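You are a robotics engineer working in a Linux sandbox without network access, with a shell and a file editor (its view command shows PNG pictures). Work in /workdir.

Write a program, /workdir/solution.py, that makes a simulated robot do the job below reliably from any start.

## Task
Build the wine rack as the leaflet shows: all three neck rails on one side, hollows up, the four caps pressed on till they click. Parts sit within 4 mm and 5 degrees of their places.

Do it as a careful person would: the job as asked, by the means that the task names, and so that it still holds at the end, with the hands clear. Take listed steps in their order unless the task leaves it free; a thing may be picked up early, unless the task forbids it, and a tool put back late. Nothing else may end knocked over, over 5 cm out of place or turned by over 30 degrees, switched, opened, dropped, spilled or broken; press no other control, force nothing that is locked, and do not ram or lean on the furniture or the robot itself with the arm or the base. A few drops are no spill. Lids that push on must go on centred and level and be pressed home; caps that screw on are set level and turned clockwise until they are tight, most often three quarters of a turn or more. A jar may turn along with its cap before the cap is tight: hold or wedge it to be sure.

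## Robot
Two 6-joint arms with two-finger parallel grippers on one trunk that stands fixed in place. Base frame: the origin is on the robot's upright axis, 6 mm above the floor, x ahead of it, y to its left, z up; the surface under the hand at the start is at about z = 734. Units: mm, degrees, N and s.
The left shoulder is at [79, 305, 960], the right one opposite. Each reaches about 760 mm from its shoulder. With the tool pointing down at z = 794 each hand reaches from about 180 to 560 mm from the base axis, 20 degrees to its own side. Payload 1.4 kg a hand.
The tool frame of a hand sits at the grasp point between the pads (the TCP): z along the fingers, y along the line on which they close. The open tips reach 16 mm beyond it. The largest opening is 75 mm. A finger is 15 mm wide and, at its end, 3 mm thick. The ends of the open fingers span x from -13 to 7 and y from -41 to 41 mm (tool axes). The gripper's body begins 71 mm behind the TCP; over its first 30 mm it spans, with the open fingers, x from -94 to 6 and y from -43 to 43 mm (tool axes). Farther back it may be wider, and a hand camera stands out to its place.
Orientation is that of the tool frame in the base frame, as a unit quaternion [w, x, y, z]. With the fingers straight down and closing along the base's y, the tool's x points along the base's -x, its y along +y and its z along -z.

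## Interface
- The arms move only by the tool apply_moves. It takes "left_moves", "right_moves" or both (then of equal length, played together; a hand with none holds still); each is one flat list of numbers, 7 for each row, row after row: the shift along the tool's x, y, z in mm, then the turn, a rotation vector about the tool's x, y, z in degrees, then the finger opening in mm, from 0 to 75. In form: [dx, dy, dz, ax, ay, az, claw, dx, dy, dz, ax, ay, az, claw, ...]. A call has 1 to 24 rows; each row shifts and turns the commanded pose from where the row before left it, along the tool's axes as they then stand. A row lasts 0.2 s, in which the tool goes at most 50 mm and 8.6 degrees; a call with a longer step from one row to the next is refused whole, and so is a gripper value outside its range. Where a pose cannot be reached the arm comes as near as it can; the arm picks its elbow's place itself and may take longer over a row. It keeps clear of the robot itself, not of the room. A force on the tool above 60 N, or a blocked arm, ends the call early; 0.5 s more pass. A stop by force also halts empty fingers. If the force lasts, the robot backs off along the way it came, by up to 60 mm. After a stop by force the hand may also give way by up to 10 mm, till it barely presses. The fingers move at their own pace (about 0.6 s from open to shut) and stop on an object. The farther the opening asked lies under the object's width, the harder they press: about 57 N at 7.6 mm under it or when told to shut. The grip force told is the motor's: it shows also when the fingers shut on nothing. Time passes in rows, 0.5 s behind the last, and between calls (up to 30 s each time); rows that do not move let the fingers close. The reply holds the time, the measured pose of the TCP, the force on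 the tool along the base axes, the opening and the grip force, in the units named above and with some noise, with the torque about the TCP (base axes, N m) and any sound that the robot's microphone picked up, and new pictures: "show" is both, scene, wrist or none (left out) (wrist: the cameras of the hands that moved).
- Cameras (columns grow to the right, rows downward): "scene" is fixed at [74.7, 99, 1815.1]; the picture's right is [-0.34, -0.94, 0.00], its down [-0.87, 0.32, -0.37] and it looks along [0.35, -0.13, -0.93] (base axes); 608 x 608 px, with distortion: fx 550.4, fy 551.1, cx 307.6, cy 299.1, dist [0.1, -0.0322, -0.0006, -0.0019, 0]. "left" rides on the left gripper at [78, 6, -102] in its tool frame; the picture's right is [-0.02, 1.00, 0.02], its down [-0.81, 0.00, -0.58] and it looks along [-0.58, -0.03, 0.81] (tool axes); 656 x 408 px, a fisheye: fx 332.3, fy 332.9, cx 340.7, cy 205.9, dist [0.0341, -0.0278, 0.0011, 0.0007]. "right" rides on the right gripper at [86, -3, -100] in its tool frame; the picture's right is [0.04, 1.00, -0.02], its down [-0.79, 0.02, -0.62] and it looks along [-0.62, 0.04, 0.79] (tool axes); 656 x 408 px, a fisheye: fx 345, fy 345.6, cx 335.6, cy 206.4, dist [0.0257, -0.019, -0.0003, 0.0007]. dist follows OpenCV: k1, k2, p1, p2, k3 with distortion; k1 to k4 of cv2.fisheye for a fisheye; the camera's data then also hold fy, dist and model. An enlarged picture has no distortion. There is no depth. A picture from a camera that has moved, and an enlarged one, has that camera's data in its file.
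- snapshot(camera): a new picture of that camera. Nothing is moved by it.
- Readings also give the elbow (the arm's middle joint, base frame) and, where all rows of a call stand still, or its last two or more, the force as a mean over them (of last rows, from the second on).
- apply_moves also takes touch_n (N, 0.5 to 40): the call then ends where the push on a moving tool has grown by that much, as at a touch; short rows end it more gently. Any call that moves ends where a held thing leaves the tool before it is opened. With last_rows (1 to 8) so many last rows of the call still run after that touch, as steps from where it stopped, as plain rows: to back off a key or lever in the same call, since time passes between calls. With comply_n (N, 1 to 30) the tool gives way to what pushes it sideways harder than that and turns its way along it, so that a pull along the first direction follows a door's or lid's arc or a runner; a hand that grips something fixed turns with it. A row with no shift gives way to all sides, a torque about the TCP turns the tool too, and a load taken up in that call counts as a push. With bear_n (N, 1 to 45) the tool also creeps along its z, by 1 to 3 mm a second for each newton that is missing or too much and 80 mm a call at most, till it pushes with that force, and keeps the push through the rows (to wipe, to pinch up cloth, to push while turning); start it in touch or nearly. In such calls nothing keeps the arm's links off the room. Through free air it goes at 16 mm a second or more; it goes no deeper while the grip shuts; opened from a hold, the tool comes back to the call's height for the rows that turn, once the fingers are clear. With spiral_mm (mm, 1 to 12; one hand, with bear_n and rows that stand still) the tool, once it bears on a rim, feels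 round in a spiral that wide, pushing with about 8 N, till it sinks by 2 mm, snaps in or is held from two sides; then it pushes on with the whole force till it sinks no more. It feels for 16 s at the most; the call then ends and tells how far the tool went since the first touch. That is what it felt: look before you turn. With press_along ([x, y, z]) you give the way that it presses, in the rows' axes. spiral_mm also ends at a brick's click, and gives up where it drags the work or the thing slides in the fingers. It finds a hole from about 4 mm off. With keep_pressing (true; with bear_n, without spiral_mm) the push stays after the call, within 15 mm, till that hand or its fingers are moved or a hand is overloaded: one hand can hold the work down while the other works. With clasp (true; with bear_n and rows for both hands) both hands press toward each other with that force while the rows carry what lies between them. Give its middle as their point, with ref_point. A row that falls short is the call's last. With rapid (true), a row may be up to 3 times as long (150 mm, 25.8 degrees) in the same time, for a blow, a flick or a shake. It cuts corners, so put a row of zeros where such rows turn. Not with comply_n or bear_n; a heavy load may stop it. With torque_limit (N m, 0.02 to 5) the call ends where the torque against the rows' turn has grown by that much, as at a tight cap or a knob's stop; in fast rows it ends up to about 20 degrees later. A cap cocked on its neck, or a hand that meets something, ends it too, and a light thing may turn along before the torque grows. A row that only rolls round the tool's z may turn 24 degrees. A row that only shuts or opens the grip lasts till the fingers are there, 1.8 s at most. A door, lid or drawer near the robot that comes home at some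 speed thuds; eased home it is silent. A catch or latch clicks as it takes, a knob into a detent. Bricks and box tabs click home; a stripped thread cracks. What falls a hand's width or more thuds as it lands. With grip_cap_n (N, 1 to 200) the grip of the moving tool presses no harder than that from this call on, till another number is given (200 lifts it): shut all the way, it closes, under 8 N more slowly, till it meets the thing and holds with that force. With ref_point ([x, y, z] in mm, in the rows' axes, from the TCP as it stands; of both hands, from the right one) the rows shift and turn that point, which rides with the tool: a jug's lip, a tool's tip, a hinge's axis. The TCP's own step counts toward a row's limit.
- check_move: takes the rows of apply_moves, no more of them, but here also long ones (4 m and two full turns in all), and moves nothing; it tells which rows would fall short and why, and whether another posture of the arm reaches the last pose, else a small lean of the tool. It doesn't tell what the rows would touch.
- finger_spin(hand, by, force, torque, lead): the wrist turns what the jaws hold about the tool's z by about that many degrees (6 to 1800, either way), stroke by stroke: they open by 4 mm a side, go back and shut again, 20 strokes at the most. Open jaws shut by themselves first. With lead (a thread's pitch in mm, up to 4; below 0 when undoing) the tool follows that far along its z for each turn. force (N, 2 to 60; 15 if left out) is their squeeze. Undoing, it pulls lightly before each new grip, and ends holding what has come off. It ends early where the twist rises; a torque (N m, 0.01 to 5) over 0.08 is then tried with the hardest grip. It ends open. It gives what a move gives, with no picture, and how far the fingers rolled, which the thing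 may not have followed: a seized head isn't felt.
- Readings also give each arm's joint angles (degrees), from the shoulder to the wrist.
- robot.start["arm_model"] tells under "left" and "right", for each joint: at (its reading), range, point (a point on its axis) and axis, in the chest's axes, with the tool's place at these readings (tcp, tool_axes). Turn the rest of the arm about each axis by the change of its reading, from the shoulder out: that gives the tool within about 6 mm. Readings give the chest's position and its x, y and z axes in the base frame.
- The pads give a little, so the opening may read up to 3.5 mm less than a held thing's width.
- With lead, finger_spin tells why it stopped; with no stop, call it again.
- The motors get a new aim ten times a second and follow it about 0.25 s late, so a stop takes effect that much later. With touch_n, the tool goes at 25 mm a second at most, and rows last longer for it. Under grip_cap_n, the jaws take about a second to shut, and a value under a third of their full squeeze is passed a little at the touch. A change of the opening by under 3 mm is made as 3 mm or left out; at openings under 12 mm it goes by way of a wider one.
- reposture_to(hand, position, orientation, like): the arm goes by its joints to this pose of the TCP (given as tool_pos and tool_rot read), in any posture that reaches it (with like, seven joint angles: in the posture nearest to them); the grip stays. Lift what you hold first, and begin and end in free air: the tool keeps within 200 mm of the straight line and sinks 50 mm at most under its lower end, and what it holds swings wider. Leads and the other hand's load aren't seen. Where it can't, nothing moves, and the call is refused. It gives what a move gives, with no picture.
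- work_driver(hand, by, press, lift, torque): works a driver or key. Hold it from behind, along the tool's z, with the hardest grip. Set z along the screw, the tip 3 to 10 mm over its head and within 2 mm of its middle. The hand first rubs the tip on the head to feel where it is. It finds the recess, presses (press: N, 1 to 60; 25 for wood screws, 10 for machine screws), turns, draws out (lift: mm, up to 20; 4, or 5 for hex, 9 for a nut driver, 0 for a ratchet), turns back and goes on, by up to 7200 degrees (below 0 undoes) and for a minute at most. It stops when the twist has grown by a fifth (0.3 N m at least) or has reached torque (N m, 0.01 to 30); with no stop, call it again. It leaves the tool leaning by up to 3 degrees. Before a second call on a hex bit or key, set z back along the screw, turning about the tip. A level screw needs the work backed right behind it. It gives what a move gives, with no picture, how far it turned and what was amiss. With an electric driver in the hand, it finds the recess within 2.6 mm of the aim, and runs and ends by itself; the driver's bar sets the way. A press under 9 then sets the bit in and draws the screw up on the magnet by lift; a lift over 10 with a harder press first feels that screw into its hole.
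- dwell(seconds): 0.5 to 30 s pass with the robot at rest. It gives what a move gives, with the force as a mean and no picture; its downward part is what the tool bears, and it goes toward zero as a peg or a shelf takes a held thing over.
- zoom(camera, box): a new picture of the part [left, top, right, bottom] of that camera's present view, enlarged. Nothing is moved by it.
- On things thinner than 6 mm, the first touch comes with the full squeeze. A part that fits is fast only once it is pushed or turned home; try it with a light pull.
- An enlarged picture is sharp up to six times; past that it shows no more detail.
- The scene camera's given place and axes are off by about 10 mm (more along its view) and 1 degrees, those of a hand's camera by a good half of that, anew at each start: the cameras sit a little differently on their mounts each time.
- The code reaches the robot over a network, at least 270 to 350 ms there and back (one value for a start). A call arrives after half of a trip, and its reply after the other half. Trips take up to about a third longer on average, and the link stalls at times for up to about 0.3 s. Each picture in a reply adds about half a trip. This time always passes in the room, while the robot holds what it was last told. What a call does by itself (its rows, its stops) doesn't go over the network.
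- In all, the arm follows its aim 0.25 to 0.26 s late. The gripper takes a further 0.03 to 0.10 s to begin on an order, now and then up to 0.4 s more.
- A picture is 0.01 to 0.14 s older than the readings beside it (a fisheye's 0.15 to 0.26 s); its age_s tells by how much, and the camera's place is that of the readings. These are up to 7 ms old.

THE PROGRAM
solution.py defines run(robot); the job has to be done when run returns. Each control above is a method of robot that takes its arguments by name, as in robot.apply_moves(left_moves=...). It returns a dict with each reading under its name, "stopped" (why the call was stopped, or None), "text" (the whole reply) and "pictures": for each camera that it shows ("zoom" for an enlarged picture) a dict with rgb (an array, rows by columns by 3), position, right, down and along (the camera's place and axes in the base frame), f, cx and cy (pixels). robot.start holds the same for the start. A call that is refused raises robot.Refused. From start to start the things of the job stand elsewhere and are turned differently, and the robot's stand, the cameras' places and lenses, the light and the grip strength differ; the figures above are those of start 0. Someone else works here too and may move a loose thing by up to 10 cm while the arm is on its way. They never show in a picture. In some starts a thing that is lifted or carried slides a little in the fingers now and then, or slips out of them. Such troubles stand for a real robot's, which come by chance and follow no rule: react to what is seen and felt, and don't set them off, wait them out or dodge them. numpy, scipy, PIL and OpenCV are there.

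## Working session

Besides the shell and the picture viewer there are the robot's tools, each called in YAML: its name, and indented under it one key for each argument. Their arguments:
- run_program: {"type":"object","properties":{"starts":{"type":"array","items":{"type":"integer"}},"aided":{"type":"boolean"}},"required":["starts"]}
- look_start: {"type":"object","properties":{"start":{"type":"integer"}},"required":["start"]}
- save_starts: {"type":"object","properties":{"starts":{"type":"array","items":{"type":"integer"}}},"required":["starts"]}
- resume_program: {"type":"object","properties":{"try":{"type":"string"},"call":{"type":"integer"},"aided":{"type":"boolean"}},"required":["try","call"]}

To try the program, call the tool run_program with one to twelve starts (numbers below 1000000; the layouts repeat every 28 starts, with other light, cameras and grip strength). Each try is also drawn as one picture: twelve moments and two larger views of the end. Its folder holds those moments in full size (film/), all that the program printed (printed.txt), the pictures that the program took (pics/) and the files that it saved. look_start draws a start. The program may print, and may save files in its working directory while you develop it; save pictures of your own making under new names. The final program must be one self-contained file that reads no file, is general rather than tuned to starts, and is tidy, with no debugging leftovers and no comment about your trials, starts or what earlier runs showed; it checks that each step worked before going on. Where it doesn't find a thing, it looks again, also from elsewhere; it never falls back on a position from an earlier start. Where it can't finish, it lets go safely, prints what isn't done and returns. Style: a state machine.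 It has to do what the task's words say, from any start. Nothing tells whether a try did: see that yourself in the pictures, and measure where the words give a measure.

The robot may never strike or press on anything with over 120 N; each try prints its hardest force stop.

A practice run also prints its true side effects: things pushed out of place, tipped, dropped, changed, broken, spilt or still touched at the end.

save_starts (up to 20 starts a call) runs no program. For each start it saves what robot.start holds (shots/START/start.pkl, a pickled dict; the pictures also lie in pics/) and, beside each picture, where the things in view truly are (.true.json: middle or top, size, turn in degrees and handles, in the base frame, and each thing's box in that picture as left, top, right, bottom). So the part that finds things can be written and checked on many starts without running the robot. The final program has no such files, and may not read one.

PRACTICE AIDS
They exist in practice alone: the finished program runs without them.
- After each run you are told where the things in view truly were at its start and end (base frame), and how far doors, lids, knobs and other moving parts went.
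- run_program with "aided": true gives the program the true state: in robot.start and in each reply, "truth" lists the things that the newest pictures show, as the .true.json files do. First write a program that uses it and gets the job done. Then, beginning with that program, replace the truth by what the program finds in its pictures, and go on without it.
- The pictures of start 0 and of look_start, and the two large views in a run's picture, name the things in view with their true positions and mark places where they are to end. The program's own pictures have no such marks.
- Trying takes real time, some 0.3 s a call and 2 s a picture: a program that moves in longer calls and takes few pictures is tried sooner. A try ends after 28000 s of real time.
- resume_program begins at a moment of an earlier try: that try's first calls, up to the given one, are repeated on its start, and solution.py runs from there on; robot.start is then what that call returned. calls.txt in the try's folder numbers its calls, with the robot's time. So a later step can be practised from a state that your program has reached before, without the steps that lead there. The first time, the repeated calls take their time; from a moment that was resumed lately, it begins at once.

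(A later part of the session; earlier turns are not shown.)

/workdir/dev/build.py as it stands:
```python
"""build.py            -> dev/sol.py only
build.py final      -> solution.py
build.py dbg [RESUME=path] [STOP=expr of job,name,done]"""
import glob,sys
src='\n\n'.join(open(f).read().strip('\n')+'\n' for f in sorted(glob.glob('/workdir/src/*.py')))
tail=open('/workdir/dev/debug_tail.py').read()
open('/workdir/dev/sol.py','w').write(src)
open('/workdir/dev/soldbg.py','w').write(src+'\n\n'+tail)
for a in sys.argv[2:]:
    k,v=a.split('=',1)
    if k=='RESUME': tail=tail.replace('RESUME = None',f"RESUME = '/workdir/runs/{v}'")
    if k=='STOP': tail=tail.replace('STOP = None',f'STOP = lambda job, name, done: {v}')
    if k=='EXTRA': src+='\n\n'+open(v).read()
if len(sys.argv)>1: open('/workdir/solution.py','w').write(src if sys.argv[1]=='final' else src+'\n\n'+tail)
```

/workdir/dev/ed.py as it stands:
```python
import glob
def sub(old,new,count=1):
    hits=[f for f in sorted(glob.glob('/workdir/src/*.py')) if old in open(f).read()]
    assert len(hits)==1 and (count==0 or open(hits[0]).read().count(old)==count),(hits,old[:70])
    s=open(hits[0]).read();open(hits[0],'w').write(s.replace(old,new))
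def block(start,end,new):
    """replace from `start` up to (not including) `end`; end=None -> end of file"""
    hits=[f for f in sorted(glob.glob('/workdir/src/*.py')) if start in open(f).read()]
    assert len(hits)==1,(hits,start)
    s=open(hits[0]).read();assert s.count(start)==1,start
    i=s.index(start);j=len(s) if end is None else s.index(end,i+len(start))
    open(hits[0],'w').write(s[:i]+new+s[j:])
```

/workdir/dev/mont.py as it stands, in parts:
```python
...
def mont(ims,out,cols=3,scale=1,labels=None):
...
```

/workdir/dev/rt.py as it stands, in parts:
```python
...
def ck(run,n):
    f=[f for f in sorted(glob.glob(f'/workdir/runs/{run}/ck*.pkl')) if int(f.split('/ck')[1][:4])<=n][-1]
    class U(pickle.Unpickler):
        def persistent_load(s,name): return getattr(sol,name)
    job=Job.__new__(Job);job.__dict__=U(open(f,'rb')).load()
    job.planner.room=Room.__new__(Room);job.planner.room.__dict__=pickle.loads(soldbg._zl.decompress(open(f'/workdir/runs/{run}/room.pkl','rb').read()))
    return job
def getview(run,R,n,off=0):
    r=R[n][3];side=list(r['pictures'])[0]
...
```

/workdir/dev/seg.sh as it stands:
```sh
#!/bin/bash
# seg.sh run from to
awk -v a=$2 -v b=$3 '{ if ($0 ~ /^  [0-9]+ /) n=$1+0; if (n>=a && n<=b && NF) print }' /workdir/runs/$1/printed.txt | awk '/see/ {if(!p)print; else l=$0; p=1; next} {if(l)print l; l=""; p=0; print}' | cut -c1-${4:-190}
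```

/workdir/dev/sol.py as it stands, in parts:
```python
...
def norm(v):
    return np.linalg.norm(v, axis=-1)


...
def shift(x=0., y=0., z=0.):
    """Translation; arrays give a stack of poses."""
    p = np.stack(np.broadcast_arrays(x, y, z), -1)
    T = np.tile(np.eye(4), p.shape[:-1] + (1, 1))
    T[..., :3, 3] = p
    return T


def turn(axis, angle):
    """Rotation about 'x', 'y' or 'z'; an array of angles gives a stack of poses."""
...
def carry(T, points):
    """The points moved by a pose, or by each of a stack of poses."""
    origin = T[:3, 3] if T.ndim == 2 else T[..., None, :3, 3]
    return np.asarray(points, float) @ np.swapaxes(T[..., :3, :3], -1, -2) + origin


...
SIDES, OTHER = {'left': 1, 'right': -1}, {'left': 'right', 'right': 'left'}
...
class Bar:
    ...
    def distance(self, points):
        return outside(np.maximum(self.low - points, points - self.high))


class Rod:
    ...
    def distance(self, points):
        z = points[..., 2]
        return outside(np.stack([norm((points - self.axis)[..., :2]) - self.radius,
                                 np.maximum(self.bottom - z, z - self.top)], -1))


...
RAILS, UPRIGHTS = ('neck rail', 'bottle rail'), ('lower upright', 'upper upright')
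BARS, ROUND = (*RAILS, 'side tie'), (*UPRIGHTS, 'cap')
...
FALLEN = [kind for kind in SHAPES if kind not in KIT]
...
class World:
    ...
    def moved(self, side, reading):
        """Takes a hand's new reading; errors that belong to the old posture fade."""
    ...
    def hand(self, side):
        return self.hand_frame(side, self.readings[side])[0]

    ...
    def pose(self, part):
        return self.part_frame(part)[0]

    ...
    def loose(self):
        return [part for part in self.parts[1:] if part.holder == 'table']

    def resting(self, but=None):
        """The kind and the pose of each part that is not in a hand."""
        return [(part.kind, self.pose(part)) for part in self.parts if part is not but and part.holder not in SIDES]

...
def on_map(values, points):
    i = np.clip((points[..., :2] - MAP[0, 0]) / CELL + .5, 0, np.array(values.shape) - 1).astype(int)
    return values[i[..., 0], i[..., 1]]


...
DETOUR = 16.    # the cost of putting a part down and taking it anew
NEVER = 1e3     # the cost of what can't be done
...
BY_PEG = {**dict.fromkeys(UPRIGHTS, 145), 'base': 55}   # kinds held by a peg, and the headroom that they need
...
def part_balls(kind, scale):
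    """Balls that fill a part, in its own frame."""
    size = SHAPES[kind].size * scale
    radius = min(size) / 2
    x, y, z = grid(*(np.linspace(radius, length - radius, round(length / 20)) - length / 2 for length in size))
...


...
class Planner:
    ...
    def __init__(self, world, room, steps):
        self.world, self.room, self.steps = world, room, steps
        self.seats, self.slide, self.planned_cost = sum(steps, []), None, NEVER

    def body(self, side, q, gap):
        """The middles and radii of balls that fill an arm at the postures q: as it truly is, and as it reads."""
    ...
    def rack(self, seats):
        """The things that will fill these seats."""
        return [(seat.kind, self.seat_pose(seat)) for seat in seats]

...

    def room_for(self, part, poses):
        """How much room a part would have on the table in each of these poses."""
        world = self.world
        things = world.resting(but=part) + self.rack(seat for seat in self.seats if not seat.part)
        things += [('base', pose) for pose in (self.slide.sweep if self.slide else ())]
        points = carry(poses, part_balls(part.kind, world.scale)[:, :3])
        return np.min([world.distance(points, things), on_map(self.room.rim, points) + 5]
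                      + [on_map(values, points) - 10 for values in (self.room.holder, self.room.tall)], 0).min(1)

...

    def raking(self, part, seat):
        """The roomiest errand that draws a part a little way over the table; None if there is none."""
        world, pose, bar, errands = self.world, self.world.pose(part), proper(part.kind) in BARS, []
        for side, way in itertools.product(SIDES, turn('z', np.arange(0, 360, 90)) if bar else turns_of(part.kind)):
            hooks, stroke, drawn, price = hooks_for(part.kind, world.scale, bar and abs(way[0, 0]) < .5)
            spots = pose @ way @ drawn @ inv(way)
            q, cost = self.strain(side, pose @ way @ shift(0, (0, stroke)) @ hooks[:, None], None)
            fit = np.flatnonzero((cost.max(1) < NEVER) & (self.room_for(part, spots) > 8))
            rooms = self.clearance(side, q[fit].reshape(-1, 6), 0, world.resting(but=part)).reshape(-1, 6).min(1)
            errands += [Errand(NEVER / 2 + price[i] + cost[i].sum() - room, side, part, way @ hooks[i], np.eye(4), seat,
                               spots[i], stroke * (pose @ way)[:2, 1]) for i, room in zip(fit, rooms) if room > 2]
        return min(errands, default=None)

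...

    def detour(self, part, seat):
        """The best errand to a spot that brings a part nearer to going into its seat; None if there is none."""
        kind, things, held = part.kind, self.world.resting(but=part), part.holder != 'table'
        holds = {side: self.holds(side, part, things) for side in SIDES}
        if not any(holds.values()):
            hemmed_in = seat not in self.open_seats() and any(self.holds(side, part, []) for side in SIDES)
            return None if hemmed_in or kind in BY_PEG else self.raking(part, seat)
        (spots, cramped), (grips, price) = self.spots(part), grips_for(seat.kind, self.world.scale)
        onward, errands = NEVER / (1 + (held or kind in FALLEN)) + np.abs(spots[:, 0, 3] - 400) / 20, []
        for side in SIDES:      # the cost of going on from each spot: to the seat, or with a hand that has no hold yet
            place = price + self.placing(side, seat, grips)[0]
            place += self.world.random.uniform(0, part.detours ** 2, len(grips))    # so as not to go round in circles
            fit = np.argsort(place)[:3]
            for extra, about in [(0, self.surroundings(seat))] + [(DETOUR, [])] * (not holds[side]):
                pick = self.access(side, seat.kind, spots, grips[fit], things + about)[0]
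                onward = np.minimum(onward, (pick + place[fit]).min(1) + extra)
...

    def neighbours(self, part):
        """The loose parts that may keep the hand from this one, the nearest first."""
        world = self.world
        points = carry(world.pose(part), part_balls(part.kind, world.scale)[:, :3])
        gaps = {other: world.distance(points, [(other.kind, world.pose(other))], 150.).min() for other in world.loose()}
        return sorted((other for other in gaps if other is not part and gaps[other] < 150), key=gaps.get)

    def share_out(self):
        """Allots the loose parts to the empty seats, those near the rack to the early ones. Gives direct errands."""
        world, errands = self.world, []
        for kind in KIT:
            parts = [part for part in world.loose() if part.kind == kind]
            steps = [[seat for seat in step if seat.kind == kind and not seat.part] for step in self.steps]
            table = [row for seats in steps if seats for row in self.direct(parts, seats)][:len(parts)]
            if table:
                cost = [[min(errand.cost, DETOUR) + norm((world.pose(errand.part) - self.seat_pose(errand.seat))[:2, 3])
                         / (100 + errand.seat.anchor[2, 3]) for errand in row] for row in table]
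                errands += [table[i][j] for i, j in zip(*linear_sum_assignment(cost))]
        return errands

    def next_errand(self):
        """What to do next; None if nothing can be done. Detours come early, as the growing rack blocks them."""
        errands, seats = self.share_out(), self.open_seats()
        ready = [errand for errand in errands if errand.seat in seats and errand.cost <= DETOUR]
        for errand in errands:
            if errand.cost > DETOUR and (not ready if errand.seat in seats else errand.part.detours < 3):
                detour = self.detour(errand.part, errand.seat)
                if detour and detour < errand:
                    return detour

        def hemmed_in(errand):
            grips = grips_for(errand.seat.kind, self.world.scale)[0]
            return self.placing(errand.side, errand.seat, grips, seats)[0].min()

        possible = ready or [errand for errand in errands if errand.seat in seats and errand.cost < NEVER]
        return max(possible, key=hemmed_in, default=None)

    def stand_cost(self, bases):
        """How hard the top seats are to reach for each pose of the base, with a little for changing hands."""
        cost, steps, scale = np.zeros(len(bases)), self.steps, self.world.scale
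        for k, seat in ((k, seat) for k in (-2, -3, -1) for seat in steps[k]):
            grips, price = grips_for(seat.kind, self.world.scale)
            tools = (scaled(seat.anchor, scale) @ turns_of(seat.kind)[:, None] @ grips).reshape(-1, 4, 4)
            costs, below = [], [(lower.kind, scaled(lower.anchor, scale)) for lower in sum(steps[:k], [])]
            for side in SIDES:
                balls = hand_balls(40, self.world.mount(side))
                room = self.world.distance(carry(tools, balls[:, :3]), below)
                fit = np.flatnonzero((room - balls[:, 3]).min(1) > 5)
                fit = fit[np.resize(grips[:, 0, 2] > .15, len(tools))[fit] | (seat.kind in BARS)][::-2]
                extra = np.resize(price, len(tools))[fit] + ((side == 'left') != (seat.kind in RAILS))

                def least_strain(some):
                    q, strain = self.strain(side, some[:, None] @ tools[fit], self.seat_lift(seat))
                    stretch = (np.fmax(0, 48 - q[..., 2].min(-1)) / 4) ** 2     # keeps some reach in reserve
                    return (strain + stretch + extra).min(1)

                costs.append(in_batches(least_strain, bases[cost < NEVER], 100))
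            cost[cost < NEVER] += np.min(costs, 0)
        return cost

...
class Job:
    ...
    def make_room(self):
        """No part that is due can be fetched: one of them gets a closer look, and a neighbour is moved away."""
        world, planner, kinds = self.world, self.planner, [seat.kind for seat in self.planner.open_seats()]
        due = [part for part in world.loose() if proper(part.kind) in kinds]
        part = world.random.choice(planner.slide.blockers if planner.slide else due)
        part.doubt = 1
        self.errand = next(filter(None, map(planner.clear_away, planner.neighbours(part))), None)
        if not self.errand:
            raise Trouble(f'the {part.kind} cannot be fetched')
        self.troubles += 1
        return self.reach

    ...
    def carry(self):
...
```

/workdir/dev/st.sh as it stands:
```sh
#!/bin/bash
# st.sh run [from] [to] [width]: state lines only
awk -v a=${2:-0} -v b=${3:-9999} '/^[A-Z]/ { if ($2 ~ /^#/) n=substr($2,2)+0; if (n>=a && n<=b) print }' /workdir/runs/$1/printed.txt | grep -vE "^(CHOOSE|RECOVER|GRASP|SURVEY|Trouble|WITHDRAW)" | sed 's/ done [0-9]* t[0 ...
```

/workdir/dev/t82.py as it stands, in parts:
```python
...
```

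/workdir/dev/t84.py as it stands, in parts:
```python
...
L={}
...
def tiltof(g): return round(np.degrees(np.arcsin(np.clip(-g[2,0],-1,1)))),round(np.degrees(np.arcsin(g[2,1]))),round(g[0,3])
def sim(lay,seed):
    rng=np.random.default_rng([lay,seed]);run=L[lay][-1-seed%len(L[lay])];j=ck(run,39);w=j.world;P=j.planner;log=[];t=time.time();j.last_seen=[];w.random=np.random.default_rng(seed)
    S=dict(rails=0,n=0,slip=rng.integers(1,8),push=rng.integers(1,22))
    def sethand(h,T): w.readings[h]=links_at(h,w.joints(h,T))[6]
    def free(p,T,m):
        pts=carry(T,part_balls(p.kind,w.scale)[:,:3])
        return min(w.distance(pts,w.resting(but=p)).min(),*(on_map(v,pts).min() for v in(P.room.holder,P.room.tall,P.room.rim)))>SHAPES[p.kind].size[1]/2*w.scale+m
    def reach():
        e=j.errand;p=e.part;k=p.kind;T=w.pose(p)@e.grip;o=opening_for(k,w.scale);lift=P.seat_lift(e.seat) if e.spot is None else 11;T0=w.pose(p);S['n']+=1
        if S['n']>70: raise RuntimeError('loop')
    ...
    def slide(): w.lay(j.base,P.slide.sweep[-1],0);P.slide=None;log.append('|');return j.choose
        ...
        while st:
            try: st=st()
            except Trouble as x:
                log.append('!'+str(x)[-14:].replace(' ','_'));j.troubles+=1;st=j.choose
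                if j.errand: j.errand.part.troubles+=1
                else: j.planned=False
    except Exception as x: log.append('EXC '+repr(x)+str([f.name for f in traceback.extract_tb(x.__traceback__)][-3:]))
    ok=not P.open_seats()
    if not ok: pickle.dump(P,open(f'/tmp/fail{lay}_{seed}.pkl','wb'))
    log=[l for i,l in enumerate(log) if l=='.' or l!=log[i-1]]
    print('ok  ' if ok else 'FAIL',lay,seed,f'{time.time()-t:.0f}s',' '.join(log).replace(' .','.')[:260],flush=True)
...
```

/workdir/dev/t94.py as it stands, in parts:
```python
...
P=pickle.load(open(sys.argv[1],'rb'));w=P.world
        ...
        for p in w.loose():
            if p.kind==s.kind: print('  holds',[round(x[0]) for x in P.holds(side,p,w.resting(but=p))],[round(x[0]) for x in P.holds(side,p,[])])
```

```bash
cd /workdir; grep -n "resting\|def loose" src/*.py; grep -n -A7 "def resting\|def loose" src/40_world.py; cd dev; bash st.sh 049_start321 545 640 150; bash st.sh 049_start305 430 480 150
```

```text
src/40_world.py:189:    def loosen(self, part, spread, frame=None):
src/40_world.py:206:    def loose(self):
src/40_world.py:209:    def resting(self, but=None):
src/50_find.py:117:    return world.distance(poses[..., :3, 3] + 10 * Z, world.resting()) > 7
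src/50_find.py:154:        return poses[world.distance(carry(poses, spine), world.resting()).min(1) > -4][:3000]
src/60_plan.py:234:            return self.world.resting()
src/60_plan.py:268:        things = world.resting(but=part) + self.rack(seat for seat in self.seats if not seat.part)
src/60_plan.py:295:            rooms = self.clearance(side, q[fit].reshape(-1, 6), 0, world.resting(but=part)).reshape(-1, 6).min(1)
src/60_plan.py:310:        kind, things, held = part.kind, self.world.resting(but=part), part.holder != 'table'
src/60_plan.py:475:            for i, room in zip(fit, self.clearance(side, q[fit], 75, world.resting())):
src/60_plan.py:489:        fit[fit] = self.clearance(side, q[fit], HOLDS[held.kind][1], self.world.resting(), held) > 5
src/60_plan.py:497:        world, things = self.world, self.world.resting()
src/80_job.py:429:        likely = (room.rim > 0) & (room.tall > 0) & (MAP[..., 0] > 150) & (world.distance(points, world.resting()) > 10)
189:    def loosen(self, part, spread, frame=None):
190-        """The part may have moved by this spread: along the base's axes, or in the given frame."""
191-        pose = self.pose(part)
192-        A = inv(adjoint(pose)) @ adjoint(shift(*pose[:3, 3]) if frame is None else frame) * spread
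193-        self.cov[part.states, part.states] += A @ A.T
194-
195-    def fuse(self, part, twin):
196-        """Takes two estimates of one part to be the same."""
--
206:    def loose(self):
207-        return [part for part in self.parts[1:] if part.holder == 'table']
208-
209:    def resting(self, but=None):
210-        """The kind and the pose of each part that is not in a hand."""
211-        return [(part.kind, self.pose(part)) for part in self.parts if part is not but and part.holder not in SIDES]
212-
213-    def distance(self, points, things, limit=80.):
214-        """How far the points are from the nearest of these things, up to a limit."""
215-        flat = points.reshape(-1, 3)
216-        distance, (x, y, z) = np.full(len(flat), limit), flat.T.copy()
CARRY #549 
INSERT #555 
TROUBLE the neck rail does not go on ['insert']
CARRY #567 
SET_DOWN #572 
TROUBLE something lies where the neck rail was to be put down ['set_down']
CARRY #580 
SET_DOWN #582 
RELEASE #587 
REACH #591 left neck rail cost 7 tilt 40 lean 0 at [47.1 -0.0 18.6] from [531.7 498.4 736.9] to seat [522.2 69.0 947.4]
CARRY #600 
INSERT #605 
RELEASE #614 
REACH #619 left bottle rail cost 4 tilt 25 lean 0 at [-5.1 0.0 19.6] from [590.1 315.8 736.7] to seat [378.3 43.1 947.2]
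CARRY #635 
INSERT #640 
CARRY #436 
INSERT #440 
TROUBLE the bottle rail does not go on ['insert']
CARRY #453 
INSERT #455 
TROUBLE the bottle rail does not go on ['insert']
CARRY #467 
INSERT #469 
RELEASE #479 
```

```bash
cd /workdir/dev; python - <<'E'
from ed import *
sub('''    def resting(self, but=None):
        """The kind and the pose of each part that is not in a hand."""
        return [(part.kind, self.pose(part)) for part in self.parts if part is not but and part.holder not in SIDES]
''','''    def resting(self, but=()):
        """The kind and the pose of each part that is not in a hand."""
        return [(part.kind, self.pose(part)) for part in self.parts if part not in but and part.holder not in SIDES]
''')
sub("self.seats, self.slide, self.planned_cost = sum(steps, []), None, NEVER\n","self.seats, self.slide, self.planned_cost = sum(steps, []), None, NEVER\n        self.booked = {}    # spots that are being cleared for these parts\n")
block("    def room_for(self, part, poses):","    def raking(",'''    def gap_to(self, other, part, poses):
        """How near a part would come to another one in each of these poses."""
        points = carry(poses, part_balls(part.kind, self.world.scale)[:, :3])
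        return self.world.distance(points, [(other.kind, self.world.pose(other))], 150.).min(-1)

    def room_for(self, part, poses, movable=()):
        """How much room a part would have on the table in each of these poses, were the movable ones gone."""
        world = self.world
        things = world.resting(but=[part, *movable]) + self.rack(seat for seat in self.seats if not seat.part)
        things += [('base', pose) for pose in (self.slide.sweep if self.slide else ())]
        things += [(other.kind, self.booked[other]) for other in world.loose() if other in self.booked.keys() - {part}]
        points = carry(poses, part_balls(part.kind, world.scale)[:, :3])
        return np.min([world.distance(points, things), on_map(self.room.rim, points) + 5]
                      + [on_map(values, points) - 10 for values in (self.room.holder, self.room.tall)], 0).min(1)

    def spots(self, part, movable):
        """Poses on the table that are free for a part, with a cost for being cramped or where things are amiss."""
        world, far = self.world, 660 if part.kind in FALLEN else 600
        x, y, yaw = world.random.uniform((200, -480, 0), (far, 620, 360), (12000, 3)).T
        poses = shift(x, y, world.table) @ turn('z', yaw)
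        room = self.room_for(part, poses, movable)
        cost = np.maximum(0, 50 - room) / 10
        for other in world.parts:
            if other.holder in SIDES or other.doubt >= .7 and other is not part:
                cost += np.maximum(0, 300 - norm((poses - world.pose(other))[:, :2, 3])) / 30
        some = np.flatnonzero(room > 26)[:120 if part.kind in ROUND else 500]
        return poses[some], cost[some] + DETOUR * sum(self.gap_to(other, part, poses[some]) < 35 for other in movable)

''')
sub("world.resting(but=part)).reshape(-1, 6)","world.resting(but=[part])).reshape(-1, 6)")
sub('''    def detour(self, part, seat):
        """The best errand to a spot that brings a part nearer to going into its seat; None if there is none."""
        kind, things, held = part.kind, self.world.resting(but=part), part.holder != 'table'
        holds = {side: self.holds(side, part, things) for side in SIDES}
''','''    def detour(self, part, seat, movable=()):
        """The best errand to a spot that brings a part nearer to going into its seat; None if there is none."""
        kind, things, held = part.kind, self.world.resting(but=[part, *movable]), part.holder != 'table'
        holds = {side: self.holds(side, part, self.world.resting(but=[part])) for side in SIDES}
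''')
sub("self.spots(part), grips_for","self.spots(part, movable), grips_for")
block("    def neighbours(self, part):","    def share_out(",'''    def clear_around(self, part, pose, others, within):
        """An errand that moves one of the others away from a part in this pose, the nearest that can be moved."""
        gaps = {other: self.gap_to(other, part, pose) for other in others if other is not part}
        near = [other for other in sorted(gaps, key=gaps.get) if gaps[other] < within]
        return next(filter(None, map(self.clear_away, near)), None)

    def clear_spot(self, part, seat):
        """An errand that frees a spot for a part's detour; None if there is none."""
        movable = [other for other in self.world.loose()
                   if other is not part and other.kind not in BY_PEG and other.detours < 3]
        detour = self.detour(part, seat, movable)
        if not detour:
            return None
        self.booked[part] = detour.spot
        return self.clear_around(part, detour.spot, movable, 60)

''')
sub('''                detour = self.detour(errand.part, errand.seat)
                if detour and detour < errand:
''','''                detour = self.detour(errand.part, errand.seat)
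                if not detour and errand.cost >= NEVER:
                    detour = self.clear_spot(errand.part, errand.seat)
                if detour and detour < errand:
''')
sub("self.errand = next(filter(None, map(planner.clear_away, planner.neighbours(part))), None)","self.errand = planner.clear_around(part, world.pose(part), world.loose(), 150)")
sub("extra = np.resize(price, len(tools))[fit] + ((side == 'left') != (seat.kind in RAILS))\n","changes_hands = (side == 'left') != (seat.kind in RAILS)\n                extra = np.resize(price, len(tools))[fit] + changes_hands * (3 if seat.kind in BARS else 1)\n")
E
python build.py; grep -n "resting(but=\|neighbours" *.py | grep -v "^sol\|^final\|^t[0-7]" | cut -c1-110; sed -i 's/w.resting(but=p)/w.resting(but=[p])/g' t84.py t94.py t82.py
python - <<'E'
s=open('rt.py').read()
s=s.replace("    return job\n","    job.planner.__dict__.setdefault('booked',{});job.planner.__dict__.setdefault('planned_cost',1e3)\n    return job\n");open('rt.py','w').write(s)
s=open('t84.py').read()
s=s.replace("def sim(lay,seed):\n    rng=np.random.default_rng([lay,seed]);run=L[lay][-1-seed%len(L[lay])];j=ck(run,39);","def sim(lay,seed,at=None):\n    rng=np.random.default_rng([lay,seed]);run=L[lay][-1-seed%len(L[lay])];j=ck(*(at or (run,39)));")
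s=s.replace("    def sethand(h,T)","    cs=P.clear_spot\n    def clear_spot(*a):\n        e=cs(*a);log.append('CLEAR' if e else 'nc');return e\n    P.clear_spot=clear_spot\n    def sethand(h,T)")
s=s.replace("if not ok: pickle","del P.clear_spot\n    if not ok: pickle")
open('t84.py','w').write(s)
E
(python -c "
from t84 import *
sim(8,1,('049_start316',255))" & python -c "
from t84 import *
sim(8,1,('049_start316',693));sim(8,2,('049_start316',101))"; wait)
```

```text
e4.py:28:        things = world.resting(but=part) + self.rack(seat for seat in self.seats if not seat.part)
e4.py:50:                room = self.clearance(side, q[i].reshape(-1, 6), 0, world.resting(but=part)).min()
e4.py:67:        kind, things, held = part.kind, self.world.resting(but=part), part.holder != 'table'
e8.py:32:            rooms = self.clearance(side, q[fit].reshape(-1, 6), 0, world.resting(but=part)).reshape(-
e9.py:20:        self.errand = next(filter(None, map(planner.clear_away, planner.neighbours(part))), None)
e9.py:36:sub('''    def share_out(self):''','''    def neighbours(self, part):
t83.py:3:e=P.clear_away(p);w.lay(p,e.spot,ON_TABLE);th=w.resting(but=p)
t83.py:7:j=ck('028_start192',70);w=j.world;P=j.planner;p=min(w.parts[1:],key=lambda p:norm(w.pose(p)[:2,3]-(76
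t84.py:15:        return min(w.distance(pts,w.resting(but=p)).min(),*(on_map(v,pts).min() for v in(P.room.hold
t94.py:10:            if p.kind==s.kind: print('  holds',[round(x[0]) for x in P.holds(side,p,w.resting(but=p)
ok   8 1 57s CLEAR ~sL3 ~bL11. PUSH(side tie,[ 309. -251.])......
ok   8 1 88s CLEAR ~sL3 ~bL12. PUSH(bottle rail,[525. 363.])............ SLIP(fallen neck rail,[ 526. -465.]) ~fR9........
ok   8 2 191s ~nR32 SLIP(fallen neck rail,[397. 385.]) ~fL520 ~nL14 CLEAR ~sL3 ~nL27 nc ~cR10 CLEAR ~sR10 CLEAR ~nR3 PUSH(neck rail,[ 304. -419.]) | ~nR9 CLEAR ~bL6 CLEAR ~cR3 ~bL32 ~cR25 ~cR11 ~cR20....................
```

```bash
cd /workdir/dev; mkdir -p mc; cp sol.py soldbg.py tools.py rt.py t82.py t84.py mc/; head -5 tools.py t82.py; (cd mc; nohup python t84.py 22 $(seq 0 2 27) > /tmp/mc22a.txt 2>&1 & cd mc 2>/dev/null; nohup python t84.py 22 $(seq 1 2 27) > /tmp/mc22b.txt 2>&1 &) ; bash seg.sh 049_start321 549 582 135 | sed 's/ s[01]\.[0-9]*$//; s/see base([0-9,.]*)\[[^]]*\]/see/'
```

```text
==> tools.py <==
import os
os.environ['OMP_NUM_THREADS']=os.environ['OPENBLAS_NUM_THREADS']='1'
from sol import *
import pickle,json,time,sys
from mont import mont

==> t82.py <==
# t82.py run:call[:x,y] -> detour for the part nearest to x,y
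from rt import *
import sys,time
def desc(w,e):
    if not e: return 'NONE'
  549 l2 gap20.2 F[-0.1 0.0 -2.5] goal[404.1 82.9 -200.7 0.4 -0.2 162.6] 
    see neck rail(251,0.94)[-0.1 0.0 0.1 -0.2 -0.1 -0.0] low:
CARRY #549 done 12 t1711 
  550 l14 gap20.2 F[6.0 0.6 0.4] goal[298.5 -52.8 -45.4 14.8 17.5 131.7] 
  551 l14 gap20.2 F[-3.9 0.3 -3.4] goal[200.7 -70.8 117.5 12.1 23.6 97.7] 
  552 l14 gap20.2 F[-7.3 0.6 -6.5] goal[121.1 -59.1 93.6 8.0 4.1 61.7] 
  553 l13 gap20.2 F[5.0 0.0 1.4] goal[53.8 -31.8 75.6 4.1 -2.3 26.4] 
  554 l13 gap20.2 F[-6.4 1.2 -4.3] goal[5.4 -0.9 64.8 0.2 -0.4 0.6] 
  555 l2 gap20.2 F[-5.3 1.0 -3.9] goal[5.4 -0.9 64.8 0.2 -0.4 0.6] 
    see neck rail(240,0.34)[-0.2 0.1 1.1 0.2 -0.0 -0.0] low: n3(79,0.24) n20(240,0.34)
    see neck rail(201,0.99)[0.7 0.1 -1.6 0.2 -3.9 -0.1] low: n3(92,0.23)
INSERT #555 done 12 t1746 
  556 l5 gap20.2 F[8.3 -1.2 1.9] goal[0.3 -0.4 58.2 -0.2 -0.6 -0.2] 
  557 l3 gap20.2 F[7.0 -1.2 1.5] goal[0.2 -0.1 57.2 0.0 0.1 0.2] 
  558 l2 gap20.2 F[6.0 -0.6 1.6] goal[0.2 -0.0 57.2 0.0 0.1 0.1] 
    see neck rail(201,0.99)[0.0 0.0 -0.1 -0.0 -0.1 -0.0] low: n3(74,0.17) u8(194,0.33)
  559 l3 gap20.2 F[8.5 -1.6 3.2] goal[-0.4 0.2 56.3 -0.0 0.1 -0.4] 
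  560 l6 gap20.2 F[4.8 -0.9 4.6] goal[-2.2 -1.3 51.6 -0.7 0.7 -0.1] 
  561 l6 gap20.2 F[4.9 -0.9 4.8] goal[-2.6 -3.2 43.8 -1.0 0.9 -0.0] 
  562 l6 gap20.2 F[4.6 -0.6 7.9] goal[-8.7 -4.5 41.8 -1.6 2.9 -0.6] 
  563 l12 gap20.2 F[-5.7 0.3 -4.0] goal[-1.4 -0.9 58.8 -0.5 0.5 -0.1] 
TROUBLE the neck rail does not go on ['insert']
Trouble: the neck rail does not go on.
RECOVER #563 done 12 t1820 
  564 l3 gap20.2 F[8.2 -1.0 2.0] goal[2.3 -2.1 58.0 -0.6 0.1 0.3] 
  565 r3 gap27.0 F[0.2 -2.5 1.5] 
  566 l4 gap20.2 F[-6.5 0.5 -3.6] goal[3.3 -2.2 66.2 -0.5 0.0 0.2] 
  567 l2 gap20.2 F[-3.8 0.3 -2.6] goal[3.3 -2.2 66.2 -0.5 0.0 0.2] 
    see neck rail(200,0.26)[0.1 0.1 -0.5 -0.0 0.1 -0.0] low: n3(64,0.33) n20(200,0.26)
    see neck rail(301,0.31)[7.0 -0.2 -15.8 -1.5 -1.4 -0.0] low: n20(301,0.31)
CARRY #567 done 12 t1845 
  568 l14 gap20.2 F[-3.9 -0.2 -4.2] goal[61.2 224.3 305.3 -34.1 -4.3 -65.2] 
  569 l13 gap20.2 F[-7.0 -1.5 -3.4] goal[-8.1 163.8 201.6 -22.5 -4.8 -42.6] 
  570 l13 gap20.2 F[5.1 -0.4 -1.2] goal[-25.9 68.7 94.3 -10.0 -3.4 -18.3] 
  571 l13 gap20.2 F[0.6 -0.4 2.0] goal[-6.8 -1.3 39.2 -0.2 1.5 -0.5] 
  572 l2 gap20.2 F[0.9 -0.4 0.9] goal[-6.8 -1.3 39.2 -0.2 1.5 -0.5] 
    see neck rail(166,0.60)[0.0 0.1 1.0 -0.1 -0.0 -0.0] low:
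    see neck rail(159,0.85)[-0.3 -0.0 2.6 0.3 -4.6 0.0] low:
SET_DOWN #572 done 12 t1887 
  573 l11 gap20.0 F[0.7 0.0 2.1] goal[0.2 -0.3 22.8 0.2 -0.1 -0.2] 
  574 l6 gap20.0 F[-0.7 0.5 4.5] goal[1.1 1.0 12.0 -0.3 -0.0 0.2] 
  575 l5 gap20.0 F[-1.5 -1.0 7.8] goal[-4.9 -1.7 12.1 0.1 1.3 0.3] 
TROUBLE something lies where the neck rail was to be put down ['set_down']
Trouble: something lies where the neck rail was to be put down.
RECOVER #575 done 12 t1899 
  576 l6 gap20.0 F[0.1 -0.8 -3.3] goal[-6.5 -5.8 14.3 0.4 1.4 0.4] 
  577 r3 gap27.0 F[-0.0 -2.3 1.5] 
  578 l15 gap20.0 F[0.1 0.3 -4.1] goal[-2.4 -6.6 60.6 0.1 0.3 0.5] 
  579 l4 gap20.0 F[0.3 -0.1 -4.2] goal[-1.7 -6.8 64.3 0.1 0.2 0.4] 
  580 l2 gap20.0 F[0.1 -0.3 -3.0] goal[-1.7 -6.8 64.3 0.1 0.2 0.4] 
    see neck rail(152,0.06)[-0.4 0.0 4.8 0.1 2.6 -0.0] low: n20(152,0.06)
    see neck rail(212,0.98)[-0.5 -0.2 -10.3 -0.2 -1.9 0.1] low:
CARRY #580 done 12 t1914 
  581 l7 gap20.0 F[0.6 0.8 0.4] goal[3.0 -4.9 30.7 -0.1 -1.2 0.1] 
  582 l2 gap20.0 F[0.3 0.8 -0.1] goal[3.0 -4.9 30.7 -0.1 -1.2 0.1] 
    see neck rail(217,0.99)[0.3 -0.2 -1.0 -0.1 -0.5 0.1] low:
SET_DOWN #582 done 12 t1922 
```

```bash
cd /workdir/dev; bash st.sh 049_start317 735 780 150; bash seg.sh 049_start317 748 757 135 | sed 's/ s[01]\.[0-9]*$//; s/see base([0-9,.]*)\[[^]]*\]/see/'; bash seg.sh 049_start316 210 224 135 | sed 's/ s[01]\.[0-9]*$//; s/see base([0-9,.]*)\[[^]]*\]/see/'; grep -l "fingers missed the cap" ../runs/0[34]*/printed.txt | cut -d/ -f3 | xargs; grep -h "Trouble: the fingers missed" ../runs/0[34]*/printed.txt | sort | uniq -c
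```

```text
RELEASE #739 
REACH #743 right cap cost 3 tilt 40 lean 0 at [-7.3 0.0 18.6] from [682.8 -203.7 741.1] to seat [482.8 -34.2 1018.6]
TROUBLE the fingers missed the cap ['grasp']
SEARCH #757 
PLAN #763 
REACH #763 right cap cost 4 tilt 40 lean 0 at [-7.3 0.0 18.6] from [698.2 -265.0 741.1] to seat [482.7 -34.0 1018.6]
CARRY #775 
INSERT #779 
  748 r2 gap42.0 F[-3.3 -0.5 0.8] grip[-0.9 4.3 -52.6 0.2 -0.4 -0.1] 
    see cap(87,0.91)[-0.0 -1.6 -0.2 -0.0 0.0 -0.1] low:
GRASP #748 done 18 t2423 
  749 r3 gap42.0 F[-7.8 -1.3 1.5] grip[-0.0 -0.8 -48.8 -0.0 0.0 0.1] 
  750 r4 gap42.0 F[-8.9 -1.2 1.2] grip[-1.3 -0.1 -36.8 -0.0 0.0 0.1] 
  751 r2 gap42.0 F[-5.0 -0.7 0.6] grip[-1.4 -0.3 -36.9 0.0 -0.1 0.2] 
    see cap(94,0.98)[0.0 -0.4 -0.0 -0.0 -0.0 0.0] low:
  752 r6 gap42.0 F[-9.9 -1.6 1.5] grip[-2.8 -0.1 -2.9 -0.2 -0.1 -0.1] 
  753 r3 gap42.0 F[-3.9 -0.7 1.2] grip[-0.5 -0.5 0.4 -0.0 -0.0 -0.1] 
  754 r4 gap0.0 F[1.1 0.2 -0.3] grip[1.6 -0.0 1.7 -0.0 0.4 -0.1] 
TROUBLE the fingers missed the cap ['grasp']
Trouble: the fingers missed the cap.
RECOVER #754 done 18 t2430 
  755 l3 gap42.0 F[-1.2 0.9 -0.4] 
  756 r3 gap0.0 F[-2.8 -0.9 0.2] grip[1.4 2.0 1.5 -0.2 0.3 -0.2] 
  757 r4 gap42.4 F[1.2 -0.0 -0.3] grip[0.6 1.8 1.4 -0.0 0.4 -0.1] 
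CHOOSE #757 done 18 t2432 
SEARCH #757 done 18 t2432 
  210 r2 gap43.2 F[-5.4 -0.2 1.1] grip[1.7 -9.6 -50.6 0.6 -0.1 0.0] 
    see cap(85,0.98)[1.2 1.5 -0.3 -0.0 0.0 0.2] low:
GRASP #210 done 0 t865 
  211 r3 gap43.2 F[-4.2 -0.7 0.9] grip[-0.5 -7.9 -50.1 0.1 -0.1 0.0] 
  212 r4 gap43.2 F[-8.0 -1.0 1.0] grip[-0.9 -5.2 -35.8 0.0 -0.2 -0.1] 
  213 r2 gap43.2 F[-5.8 -0.5 1.3] grip[-1.1 -5.0 -35.7 0.0 -0.2 -0.2] 
    see cap(93,0.98)[0.8 0.7 0.1 -0.0 0.0 0.0] low:
  214 r3 gap43.2 F[-8.4 -1.1 1.4] grip[0.8 -4.0 -30.0 -0.4 0.2 -0.2] 
  215 r4 gap43.2 F[-6.6 -1.0 1.0] grip[-0.0 -2.6 -16.9 -0.2 0.2 0.0] 
  216 r4 gap43.2 F[-8.2 -1.3 1.7] grip[-3.5 -0.5 -2.8 0.2 0.1 0.2] 
  217 r4 gap34.3 F[1.9 0.1 -0.2] grip[-2.0 -0.3 -2.9 0.2 0.2 0.2] 
  218 r3 gap34.3 F[-1.1 0.1 1.9] grip[-1.4 -0.2 -0.6 0.3 0.1 0.1] 
  219 r3 gap34.3 F[2.8 0.5 0.6] grip[0.1 0.4 0.6 -0.0 -0.6 0.1] 
  220 r3 gap34.3 F[-9.8 -1.4 1.9] grip[-0.5 -0.7 0.2 -0.0 -0.3 -0.2] 
  221 r4 gap0.0 F[-0.9 0.0 0.3] grip[0.6 -0.2 0.4 -0.3 0.1 0.1] 
TROUBLE the fingers missed the cap ['grasp']
Trouble: the fingers missed the cap.
RECOVER #221 done 0 t874 
  222 l3 gap38.8 F[-1.0 -0.6 -1.1] 
  223 r3 gap0.0 F[-7.1 -0.2 1.6] grip[1.3 -3.7 1.3 0.0 0.0 -0.1] 
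  224 r4 gap43.5 F[5.1 0.4 0.6] grip[0.6 -5.1 1.8 0.4 -0.3 -0.3] 
CHOOSE #224 done 0 t877 
SEARCH #224 done 0 t877 
032_start203 040_start230 041_start238 048_start293 049_start316 049_start317
      6 Trouble: the fingers missed the cap.
```

```bash
cd /workdir/dev; for r in 032_start203 040_start230 041_start238 048_start293 049_start316 049_start317; do echo $r searches $(grep -c "^SEARCH" ../runs/$r/printed.txt) slips $(grep -c "^TROUBLE.*left the tool" ../runs/$r/printed.txt); bash st.sh $r 0 2000 150 | grep -B1 -A3 "missed the cap" | grep REACH | sed 's/.*from/  from/; s/to .*//' | xargs; done; cat /tmp/mc22?.txt
```

```text
032_start203 searches 1 slips 0
from [363.5 -41.4 740.3] from [293.6 -155.3 740.3]
040_start230 searches 4 slips 1
from [716.6 -56.1 745.9] from [301.6 264.0 745.8]
041_start238 searches 1 slips 0
from [570.3 133.6 742.8] from [646.2 108.2 742.7]
048_start293 searches 2 slips 0
from [655.5 -430.0 737.2] from [645.6 -517.5 737.2]
049_start316 searches 1 slips 0
from [718.7 -197.8 739.5] from [705.8 -262.0 739.4]
049_start317 searches 1 slips 0
from [682.8 -203.7 741.1] from [698.2 -265.0 741.1]
Traceback (most recent call last):
  File "/workdir/dev/mc/t84.py", line 2, in <module>
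    from t82 import *
  File "/workdir/dev/mc/t82.py", line 2, in <module>
    from rt import *
  File "/workdir/dev/mc/rt.py", line 2, in <module>
    from tools import *
  File "/workdir/dev/mc/tools.py", line 5, in <module>
    from mont import mont
ModuleNotFoundError: No module named 'mont'
Traceback (most recent call last):
  File "/workdir/dev/mc/t84.py", line 2, in <module>
    from t82 import *
  File "/workdir/dev/mc/t82.py", line 2, in <module>
    from rt import *
  File "/workdir/dev/mc/rt.py", line 2, in <module>
    from tools import *
  File "/workdir/dev/mc/tools.py", line 5, in <module>
    from mont import mont
ModuleNotFoundError: No module named 'mont'
```

```bash
cd /workdir/dev; cp mont.py mc/; cat > mc.sh <<'E'
# mc.sh seed : planner Monte-Carlo over all layouts, in the background
cp sol.py soldbg.py tools.py rt.py t82.py t84.py mont.py mc/; cd mc
python t84.py $1 $(seq 0 2 27) > /tmp/mc$1a.txt 2>&1 &
python t84.py $1 $(seq 1 2 27) > /tmp/mc$1b.txt 2>&1; wait
E
bash mc.sh 22; cat /tmp/mc22?.txt | cut -c1-200
```

```text
Still running in the background as job /tmp/bash_jobs.1000/d578697474aa (pid 22269).
```

```bash
cd /workdir; cat src/00_head.py src/20_shapes.py
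```

```text
"""Builds the wine rack of the leaflet with two soft arms and their hand cameras.

Outlines of the parts are fitted to the hand cameras' pictures. One Kalman filter holds
the places of all parts together with the errors of the arms' own readings, so every
picture sharpens both. A state machine (Job) works through the leaflet part by part.
Units are mm, degrees and N; poses are 4 x 4 matrices in the robot's base frame.
"""
import copy
import itertools
from collections import Counter, namedtuple
from dataclasses import dataclass
from functools import cached_property
from types import SimpleNamespace

import cv2
import numpy as np
from scipy import ndimage
from scipy.optimize import linear_sum_assignment
from scipy.sparse.csgraph import dijkstra
from scipy.spatial.transform import Rotation
# ---------------------------------------------------------------- shapes
# An edge is sampled in short pieces: [middle, direction times length, normal, normal].
# The normals are those of the two faces that meet there, times the faces' widths.

def straight_edge(a, b, normal_1, normal_2, step=6):
    a, b = np.asarray(a, float), np.asarray(b, float)
    n = max(1, round(norm(b - a) / step))
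    return [[a + (i + .5) / n * (b - a), (b - a) / n, normal_1, normal_2] for i in range(n)]


def round_edge(centre, radius, normal_1, normal_2, n=18):
    """A level circle; its normals are given as (outward, upward)."""
    spokes = turn('z', np.arange(n) * 360 / n)[:, :3, 0]
    return [[centre + radius * u, np.cross(Z, u) * 2 * np.pi * radius / n,
             normal_1[0] * u + normal_1[1] * Z, normal_2[0] * u + normal_2[1] * Z] for u in spokes]


def outside(excess):
    """Signed distance to a box, from a point's excess over it along each axis."""
    return norm(np.maximum(excess, 0)) + np.minimum(excess.max(-1), 0)


class Bar:
    """A flat-bottomed solid along x whose top follows the heights zs."""

    def __init__(self, xs, zs, width):
        self.xs, self.zs = np.array(xs, float), np.array(zs, float)
        self.low = np.array([xs[0], -width / 2, 0])
        self.high = np.array([xs[-1], width / 2, max(zs)])
        corners = np.c_[np.r_[xs[0], xs, xs[-1]], np.zeros(len(xs) + 2), np.r_[0, zs, 0]]
        sides = np.roll(corners, -1, 0) - corners
        normals, half = np.cross(sides, Y), width / 2 * Y
        self.edges = []
        for i, (corner, side, normal) in enumerate(zip(corners, sides, normals)):
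            for out in (half, -half):
                self.edges += straight_edge(corner + out, corner + side + out,
                                            unit(normal) * width, unit(out) * min(zs))
            if unit(normal) @ unit(normals[i - 1]) < .85:
                self.edges += straight_edge(corner - half, corner + half, unit(normal) * min(zs),
                                            unit(normals[i - 1]) * min(zs), 4 + width / 100)

    def hides(self, points, rays, reach):
        a, b = (self.low - points) / rays, (self.high - points) / rays
        enter = np.maximum(np.minimum(a, b).max(1), 1)
        leave = np.minimum(np.maximum(a, b).min(1), reach)
        hit = (enter < leave) & ((points[:, 2] < self.high[2] - 1.5) | (rays[:, 2] < 0))    # the holes' rims show
        inner = points[hit, None] + rays[hit, None] * np.linspace(enter[hit], leave[hit], 9).T[..., None]
        hit[hit] = (inner[..., 2] < np.interp(inner[..., 0], self.xs, self.zs)).any(1)
        return hit

    def distance(self, points):
        return outside(np.maximum(self.low - points, points - self.high))


class Rod:
    """An upright round solid with a profile of (radius, height) that narrows at the top.

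    A small crease says that its circles show only where they bound it.
    """

    def __init__(self, profile, x=0, y=0, crease=1., facets=24):
        self.axis, profile = np.array([x, y, 0.]), np.array(profile, float)
        self.radius, self.bottom, self.top = profile[:, 0].max(), profile[0, 1], profile[-1, 1]
        self.foot, self.shoulder = profile[profile[:, 0] == self.radius, 1]
        sides = np.diff(profile, axis=0)
        normals = np.vstack([[0, -20], np.c_[sides[:, 1], -sides[:, 0]], [0, profile[-1, 0]]])
        self.edges = []
        for (radius, z), below, above in zip(profile, normals, normals[1:]):
            self.edges += round_edge(self.axis + z * Z, radius, crease * below, crease * above)
        for a, b, normal in zip(profile, profile[1:], unit(normals[1:]) / 100):
            for angle in np.arange(facets) * 360 / facets:
                here, before, after = (np.array([turn('z', angle + k * 180 / facets)[:3, 0], Z])
                                       for k in (0, -1, 1))
                self.edges += straight_edge(self.axis + a @ here, self.axis + b @ here,
                                            normal @ before, normal @ after, 5)

    def hides(self, points, rays, reach):
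        points = points - self.axis
        a, b = (self.foot - points[:, 2]) / rays[:, 2], (self.shoulder - points[:, 2]) / rays[:, 2]
        enter, leave = np.maximum(np.minimum(a, b), .7), np.minimum(np.maximum(a, b), reach)
        nearest = np.clip(-(points * rays)[:, :2].sum(1) / (rays ** 2)[:, :2].sum(1), enter, leave)
        return (enter < leave) & (norm((points + rays * nearest[:, None])[:, :2]) < .98 * self.radius)

    def distance(self, points):
        z = points[..., 2]
        return outside(np.stack([norm((points - self.axis)[..., :2]) - self.radius,
                                 np.maximum(self.bottom - z, z - self.top)], -1))


@dataclass
class Moved:
    """A solid at another pose."""
    solid: object
    pose: np.ndarray

    def hides(self, points, rays, reach):
        return self.solid.hides(carry(inv(self.pose), points), rays @ self.pose[:3, :3], reach)

    def distance(self, points):
        return self.solid.distance(carry(inv(self.pose), points))


class Shape:
    """A part at its nominal size; the origin is the middle of its underside."""

    def __init__(self, size, solids, holes=()):
        self.size, self.solids = np.array(size, float), solids
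        rims = [round_edge(np.array([x, 0, size[2] - 1.2]), 6.25, (-1, 2.5), (-1, 2.5)) for x in holes]
        self.edges = np.concatenate([solid.edges for solid in solids] + rims)

    @cached_property
    def box(self):
        return np.transpose(grid((-.5, .5), (-.5, .5), (0, 1))) * self.size


class Fallen(Shape):
    """The shape of a kind after a quarter turn: a bar rolls about its x, a round part falls along it."""

    def __init__(self, before):
        shape, self.before, self.rolls = SHAPES[before], before, before not in ROUND
        rotation = turn('z', 0 if self.rolls else 90) @ turn('x', 90)
        box = carry(rotation, shape.box)
        self.size, self.pose = np.ptp(box, axis=0), shift(*-box.mean(0)[:2], -box[:, 2].min()) @ rotation
        self.solids = [Moved(solid, self.pose) for solid in shape.solids]
        self.edges = shape.edges @ rotation[:3, :3].T
        self.edges[:, 0] += self.pose[:3, 3]

    @property
    def righted(self):
        """Where it is let go to stand as before. Near the table the hand can only take it past its tipping point."""
        _, width, height = SHAPES[self.before].size
        slant = turn('x', .65 * (self.before not in UPRIGHTS) * np.degrees(np.arctan2(width, height)))
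        return shift(y=-width / 2) @ slant @ shift(y=width / 2) @ inv(self.pose)


PEG_X, PEG_Y, PEG_RADIUS, PEG_LENGTH = 112., 80., 6., 58.
BOARD, RAIL, SLEEVE, TIE, CAP = 18., 34., 70., 12., 22.
CORNERS = [(i * PEG_X, j * PEG_Y) for i in (-1, 1) for j in (-1, 1)]


def peg(foot, x=0, y=0):
    top = foot + PEG_LENGTH
    return Rod([(PEG_RADIUS, foot), (PEG_RADIUS, top - 1.8), (PEG_RADIUS - 1.8, top)], x, y)


def rail(radius, depth):
    """A rail with two round hollows of this radius and depth."""
    x = radius * np.sin(np.linspace(-1, 1, 11) * np.arccos(1 - depth / radius))
    z = RAIL - depth + radius - np.sqrt(radius ** 2 - x ** 2)
    bar = Bar(np.r_[-130, x - 50, x + 50, 130], np.r_[RAIL, z, z, RAIL], 22)
    return Shape((260, 22, RAIL), [bar], (-PEG_X, PEG_X))


RAILS, UPRIGHTS = ('neck rail', 'bottle rail'), ('lower upright', 'upper upright')
BARS, ROUND = (*RAILS, 'side tie'), (*UPRIGHTS, 'cap')
KIT = {'base': 1, **dict.fromkeys(RAILS, 3), **dict.fromkeys(UPRIGHTS, 4), 'side tie': 2, 'cap': 4}
SHAPES = {
    'base': Shape((270, 194, BOARD + PEG_LENGTH), [Bar((-134.5, 134.5), (17.5, 17.5), 193)]
                  + [peg(BOARD, x, y) for x, y in CORNERS]),
    'neck rail': rail(17, 10),
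    'bottle rail': rail(40, 16),
    **dict.fromkeys(UPRIGHTS, Shape((22, 22, SLEEVE + PEG_LENGTH),
                                    [Rod([(10.9, 0), (10.9, SLEEVE - 1), (9.9, SLEEVE)]), peg(SLEEVE)])),
    'side tie': Shape((194, 22, TIE), [Bar((-97, 97), (TIE, TIE), 22)], (-PEG_Y, PEG_Y)),
    'cap': Shape((26, 26, CAP), [Rod([(10.6, 0), (12.75, 4), (12.75, 15), (6, CAP)], crease=.001)]),
}
SHAPES.update({'fallen ' + kind: Fallen(kind) for kind in BARS + ROUND})
SHAPES.update({'upturned ' + kind: Fallen('fallen ' + kind) for kind in RAILS})
FALLEN = [kind for kind in SHAPES if kind not in KIT]


def proper(kind):
    """The kind that a part is when it stands as it should."""
    return proper(SHAPES[kind].before) if kind in FALLEN else kind


@dataclass(eq=False)
class Seat:
    """A place in the rack: its pose in the base's frame, and how far the pegs stand above that."""
    kind: str
    anchor: np.ndarray
    depth: float
    part: object = None


def leaflet():
    """The steps of the leaflet in their order, each a list of seats."""
    steps, stub = [], PEG_LENGTH - RAIL
    for tier, z in enumerate(BOARD + (RAIL + SLEEVE) * np.arange(3)):
        if tier:
            steps.append([Seat(UPRIGHTS[tier - 1], shift(x, y, z - SLEEVE), stub) for x, y in CORNERS])
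        steps.append([Seat(kind, shift(0, y, z), PEG_LENGTH) for kind, y in zip(RAILS, (-PEG_Y, PEG_Y))])
    steps.append([Seat('side tie', shift(x, 0, z + RAIL) @ turn('z', 90), stub) for x in (-PEG_X, PEG_X)])
    return steps + [[Seat('cap', shift(x, y, z + RAIL + TIE), stub - TIE) for x, y in CORNERS]]


# The shelf and the pedestals that the arms stand on.
SHELF, SHELF_PLACE = Bar((-140, 156), (60, 60), 920), np.array([0, 0, 812.])
PEDESTALS = [Rod([(60, 872), (60, 1020)], *foot[:2]) for foot in FOOT.values()]

# Balls that fill the upper arm, the forearm and the wrist: x, y, z and radius in the frame of each link.
ARM_BALLS = {1: [(0, 0, z, 42) for z in (0, 53, 106, 159, 212)],
             2: [(0, 0, 0, 50), (-25, 0, 55, 48), (-18, 0, 110, 40), (-10, 0, 160, 38), (0, 0, 210, 40)],
             3: [(0, 0, 0, 46), (0, 0, 40, 38), (-62, 0, 50, 38), (-62, 0, 78, 38)]}

# Cross-sections of a finger in the tool frame: z, front x, rear x, thickness.
FINGER = np.array([[16, 6, -5, 3], [-13.8, 6, -32, 8], [-36, 6, -60, 17], [-50, 6, -97, 23], [-90, 6, -97, 26]])


def finger_corners(sign, gap):
    """For each cross-section: inner front, inner rear, outer rear and outer front corner."""
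    return np.array([[(x, sign * (gap / 2 + y), z) for x, y in ((front, 0), (rear, 0), (rear, thick), (front, thick))]
                     for z, front, rear, thick in FINGER])


def finger_edges(gap):
    """The edges that bound the fingers as their own camera sees them."""
    lines = np.array([[(5.6, 2.39, 16), (5.72, 7.67, -13.8)], [(5.72, 7.67, -13.8), (5.9, 19.35, -42)],
                      [(-2.9, -.71, 16), (-55.2, 2.47, -42)]]) + gap / 2 * Y
    return np.concatenate([straight_edge(a, b, X, -X, 3)[1:-1] for a, b in np.r_[lines, lines * (1, -1, 1)]])
```

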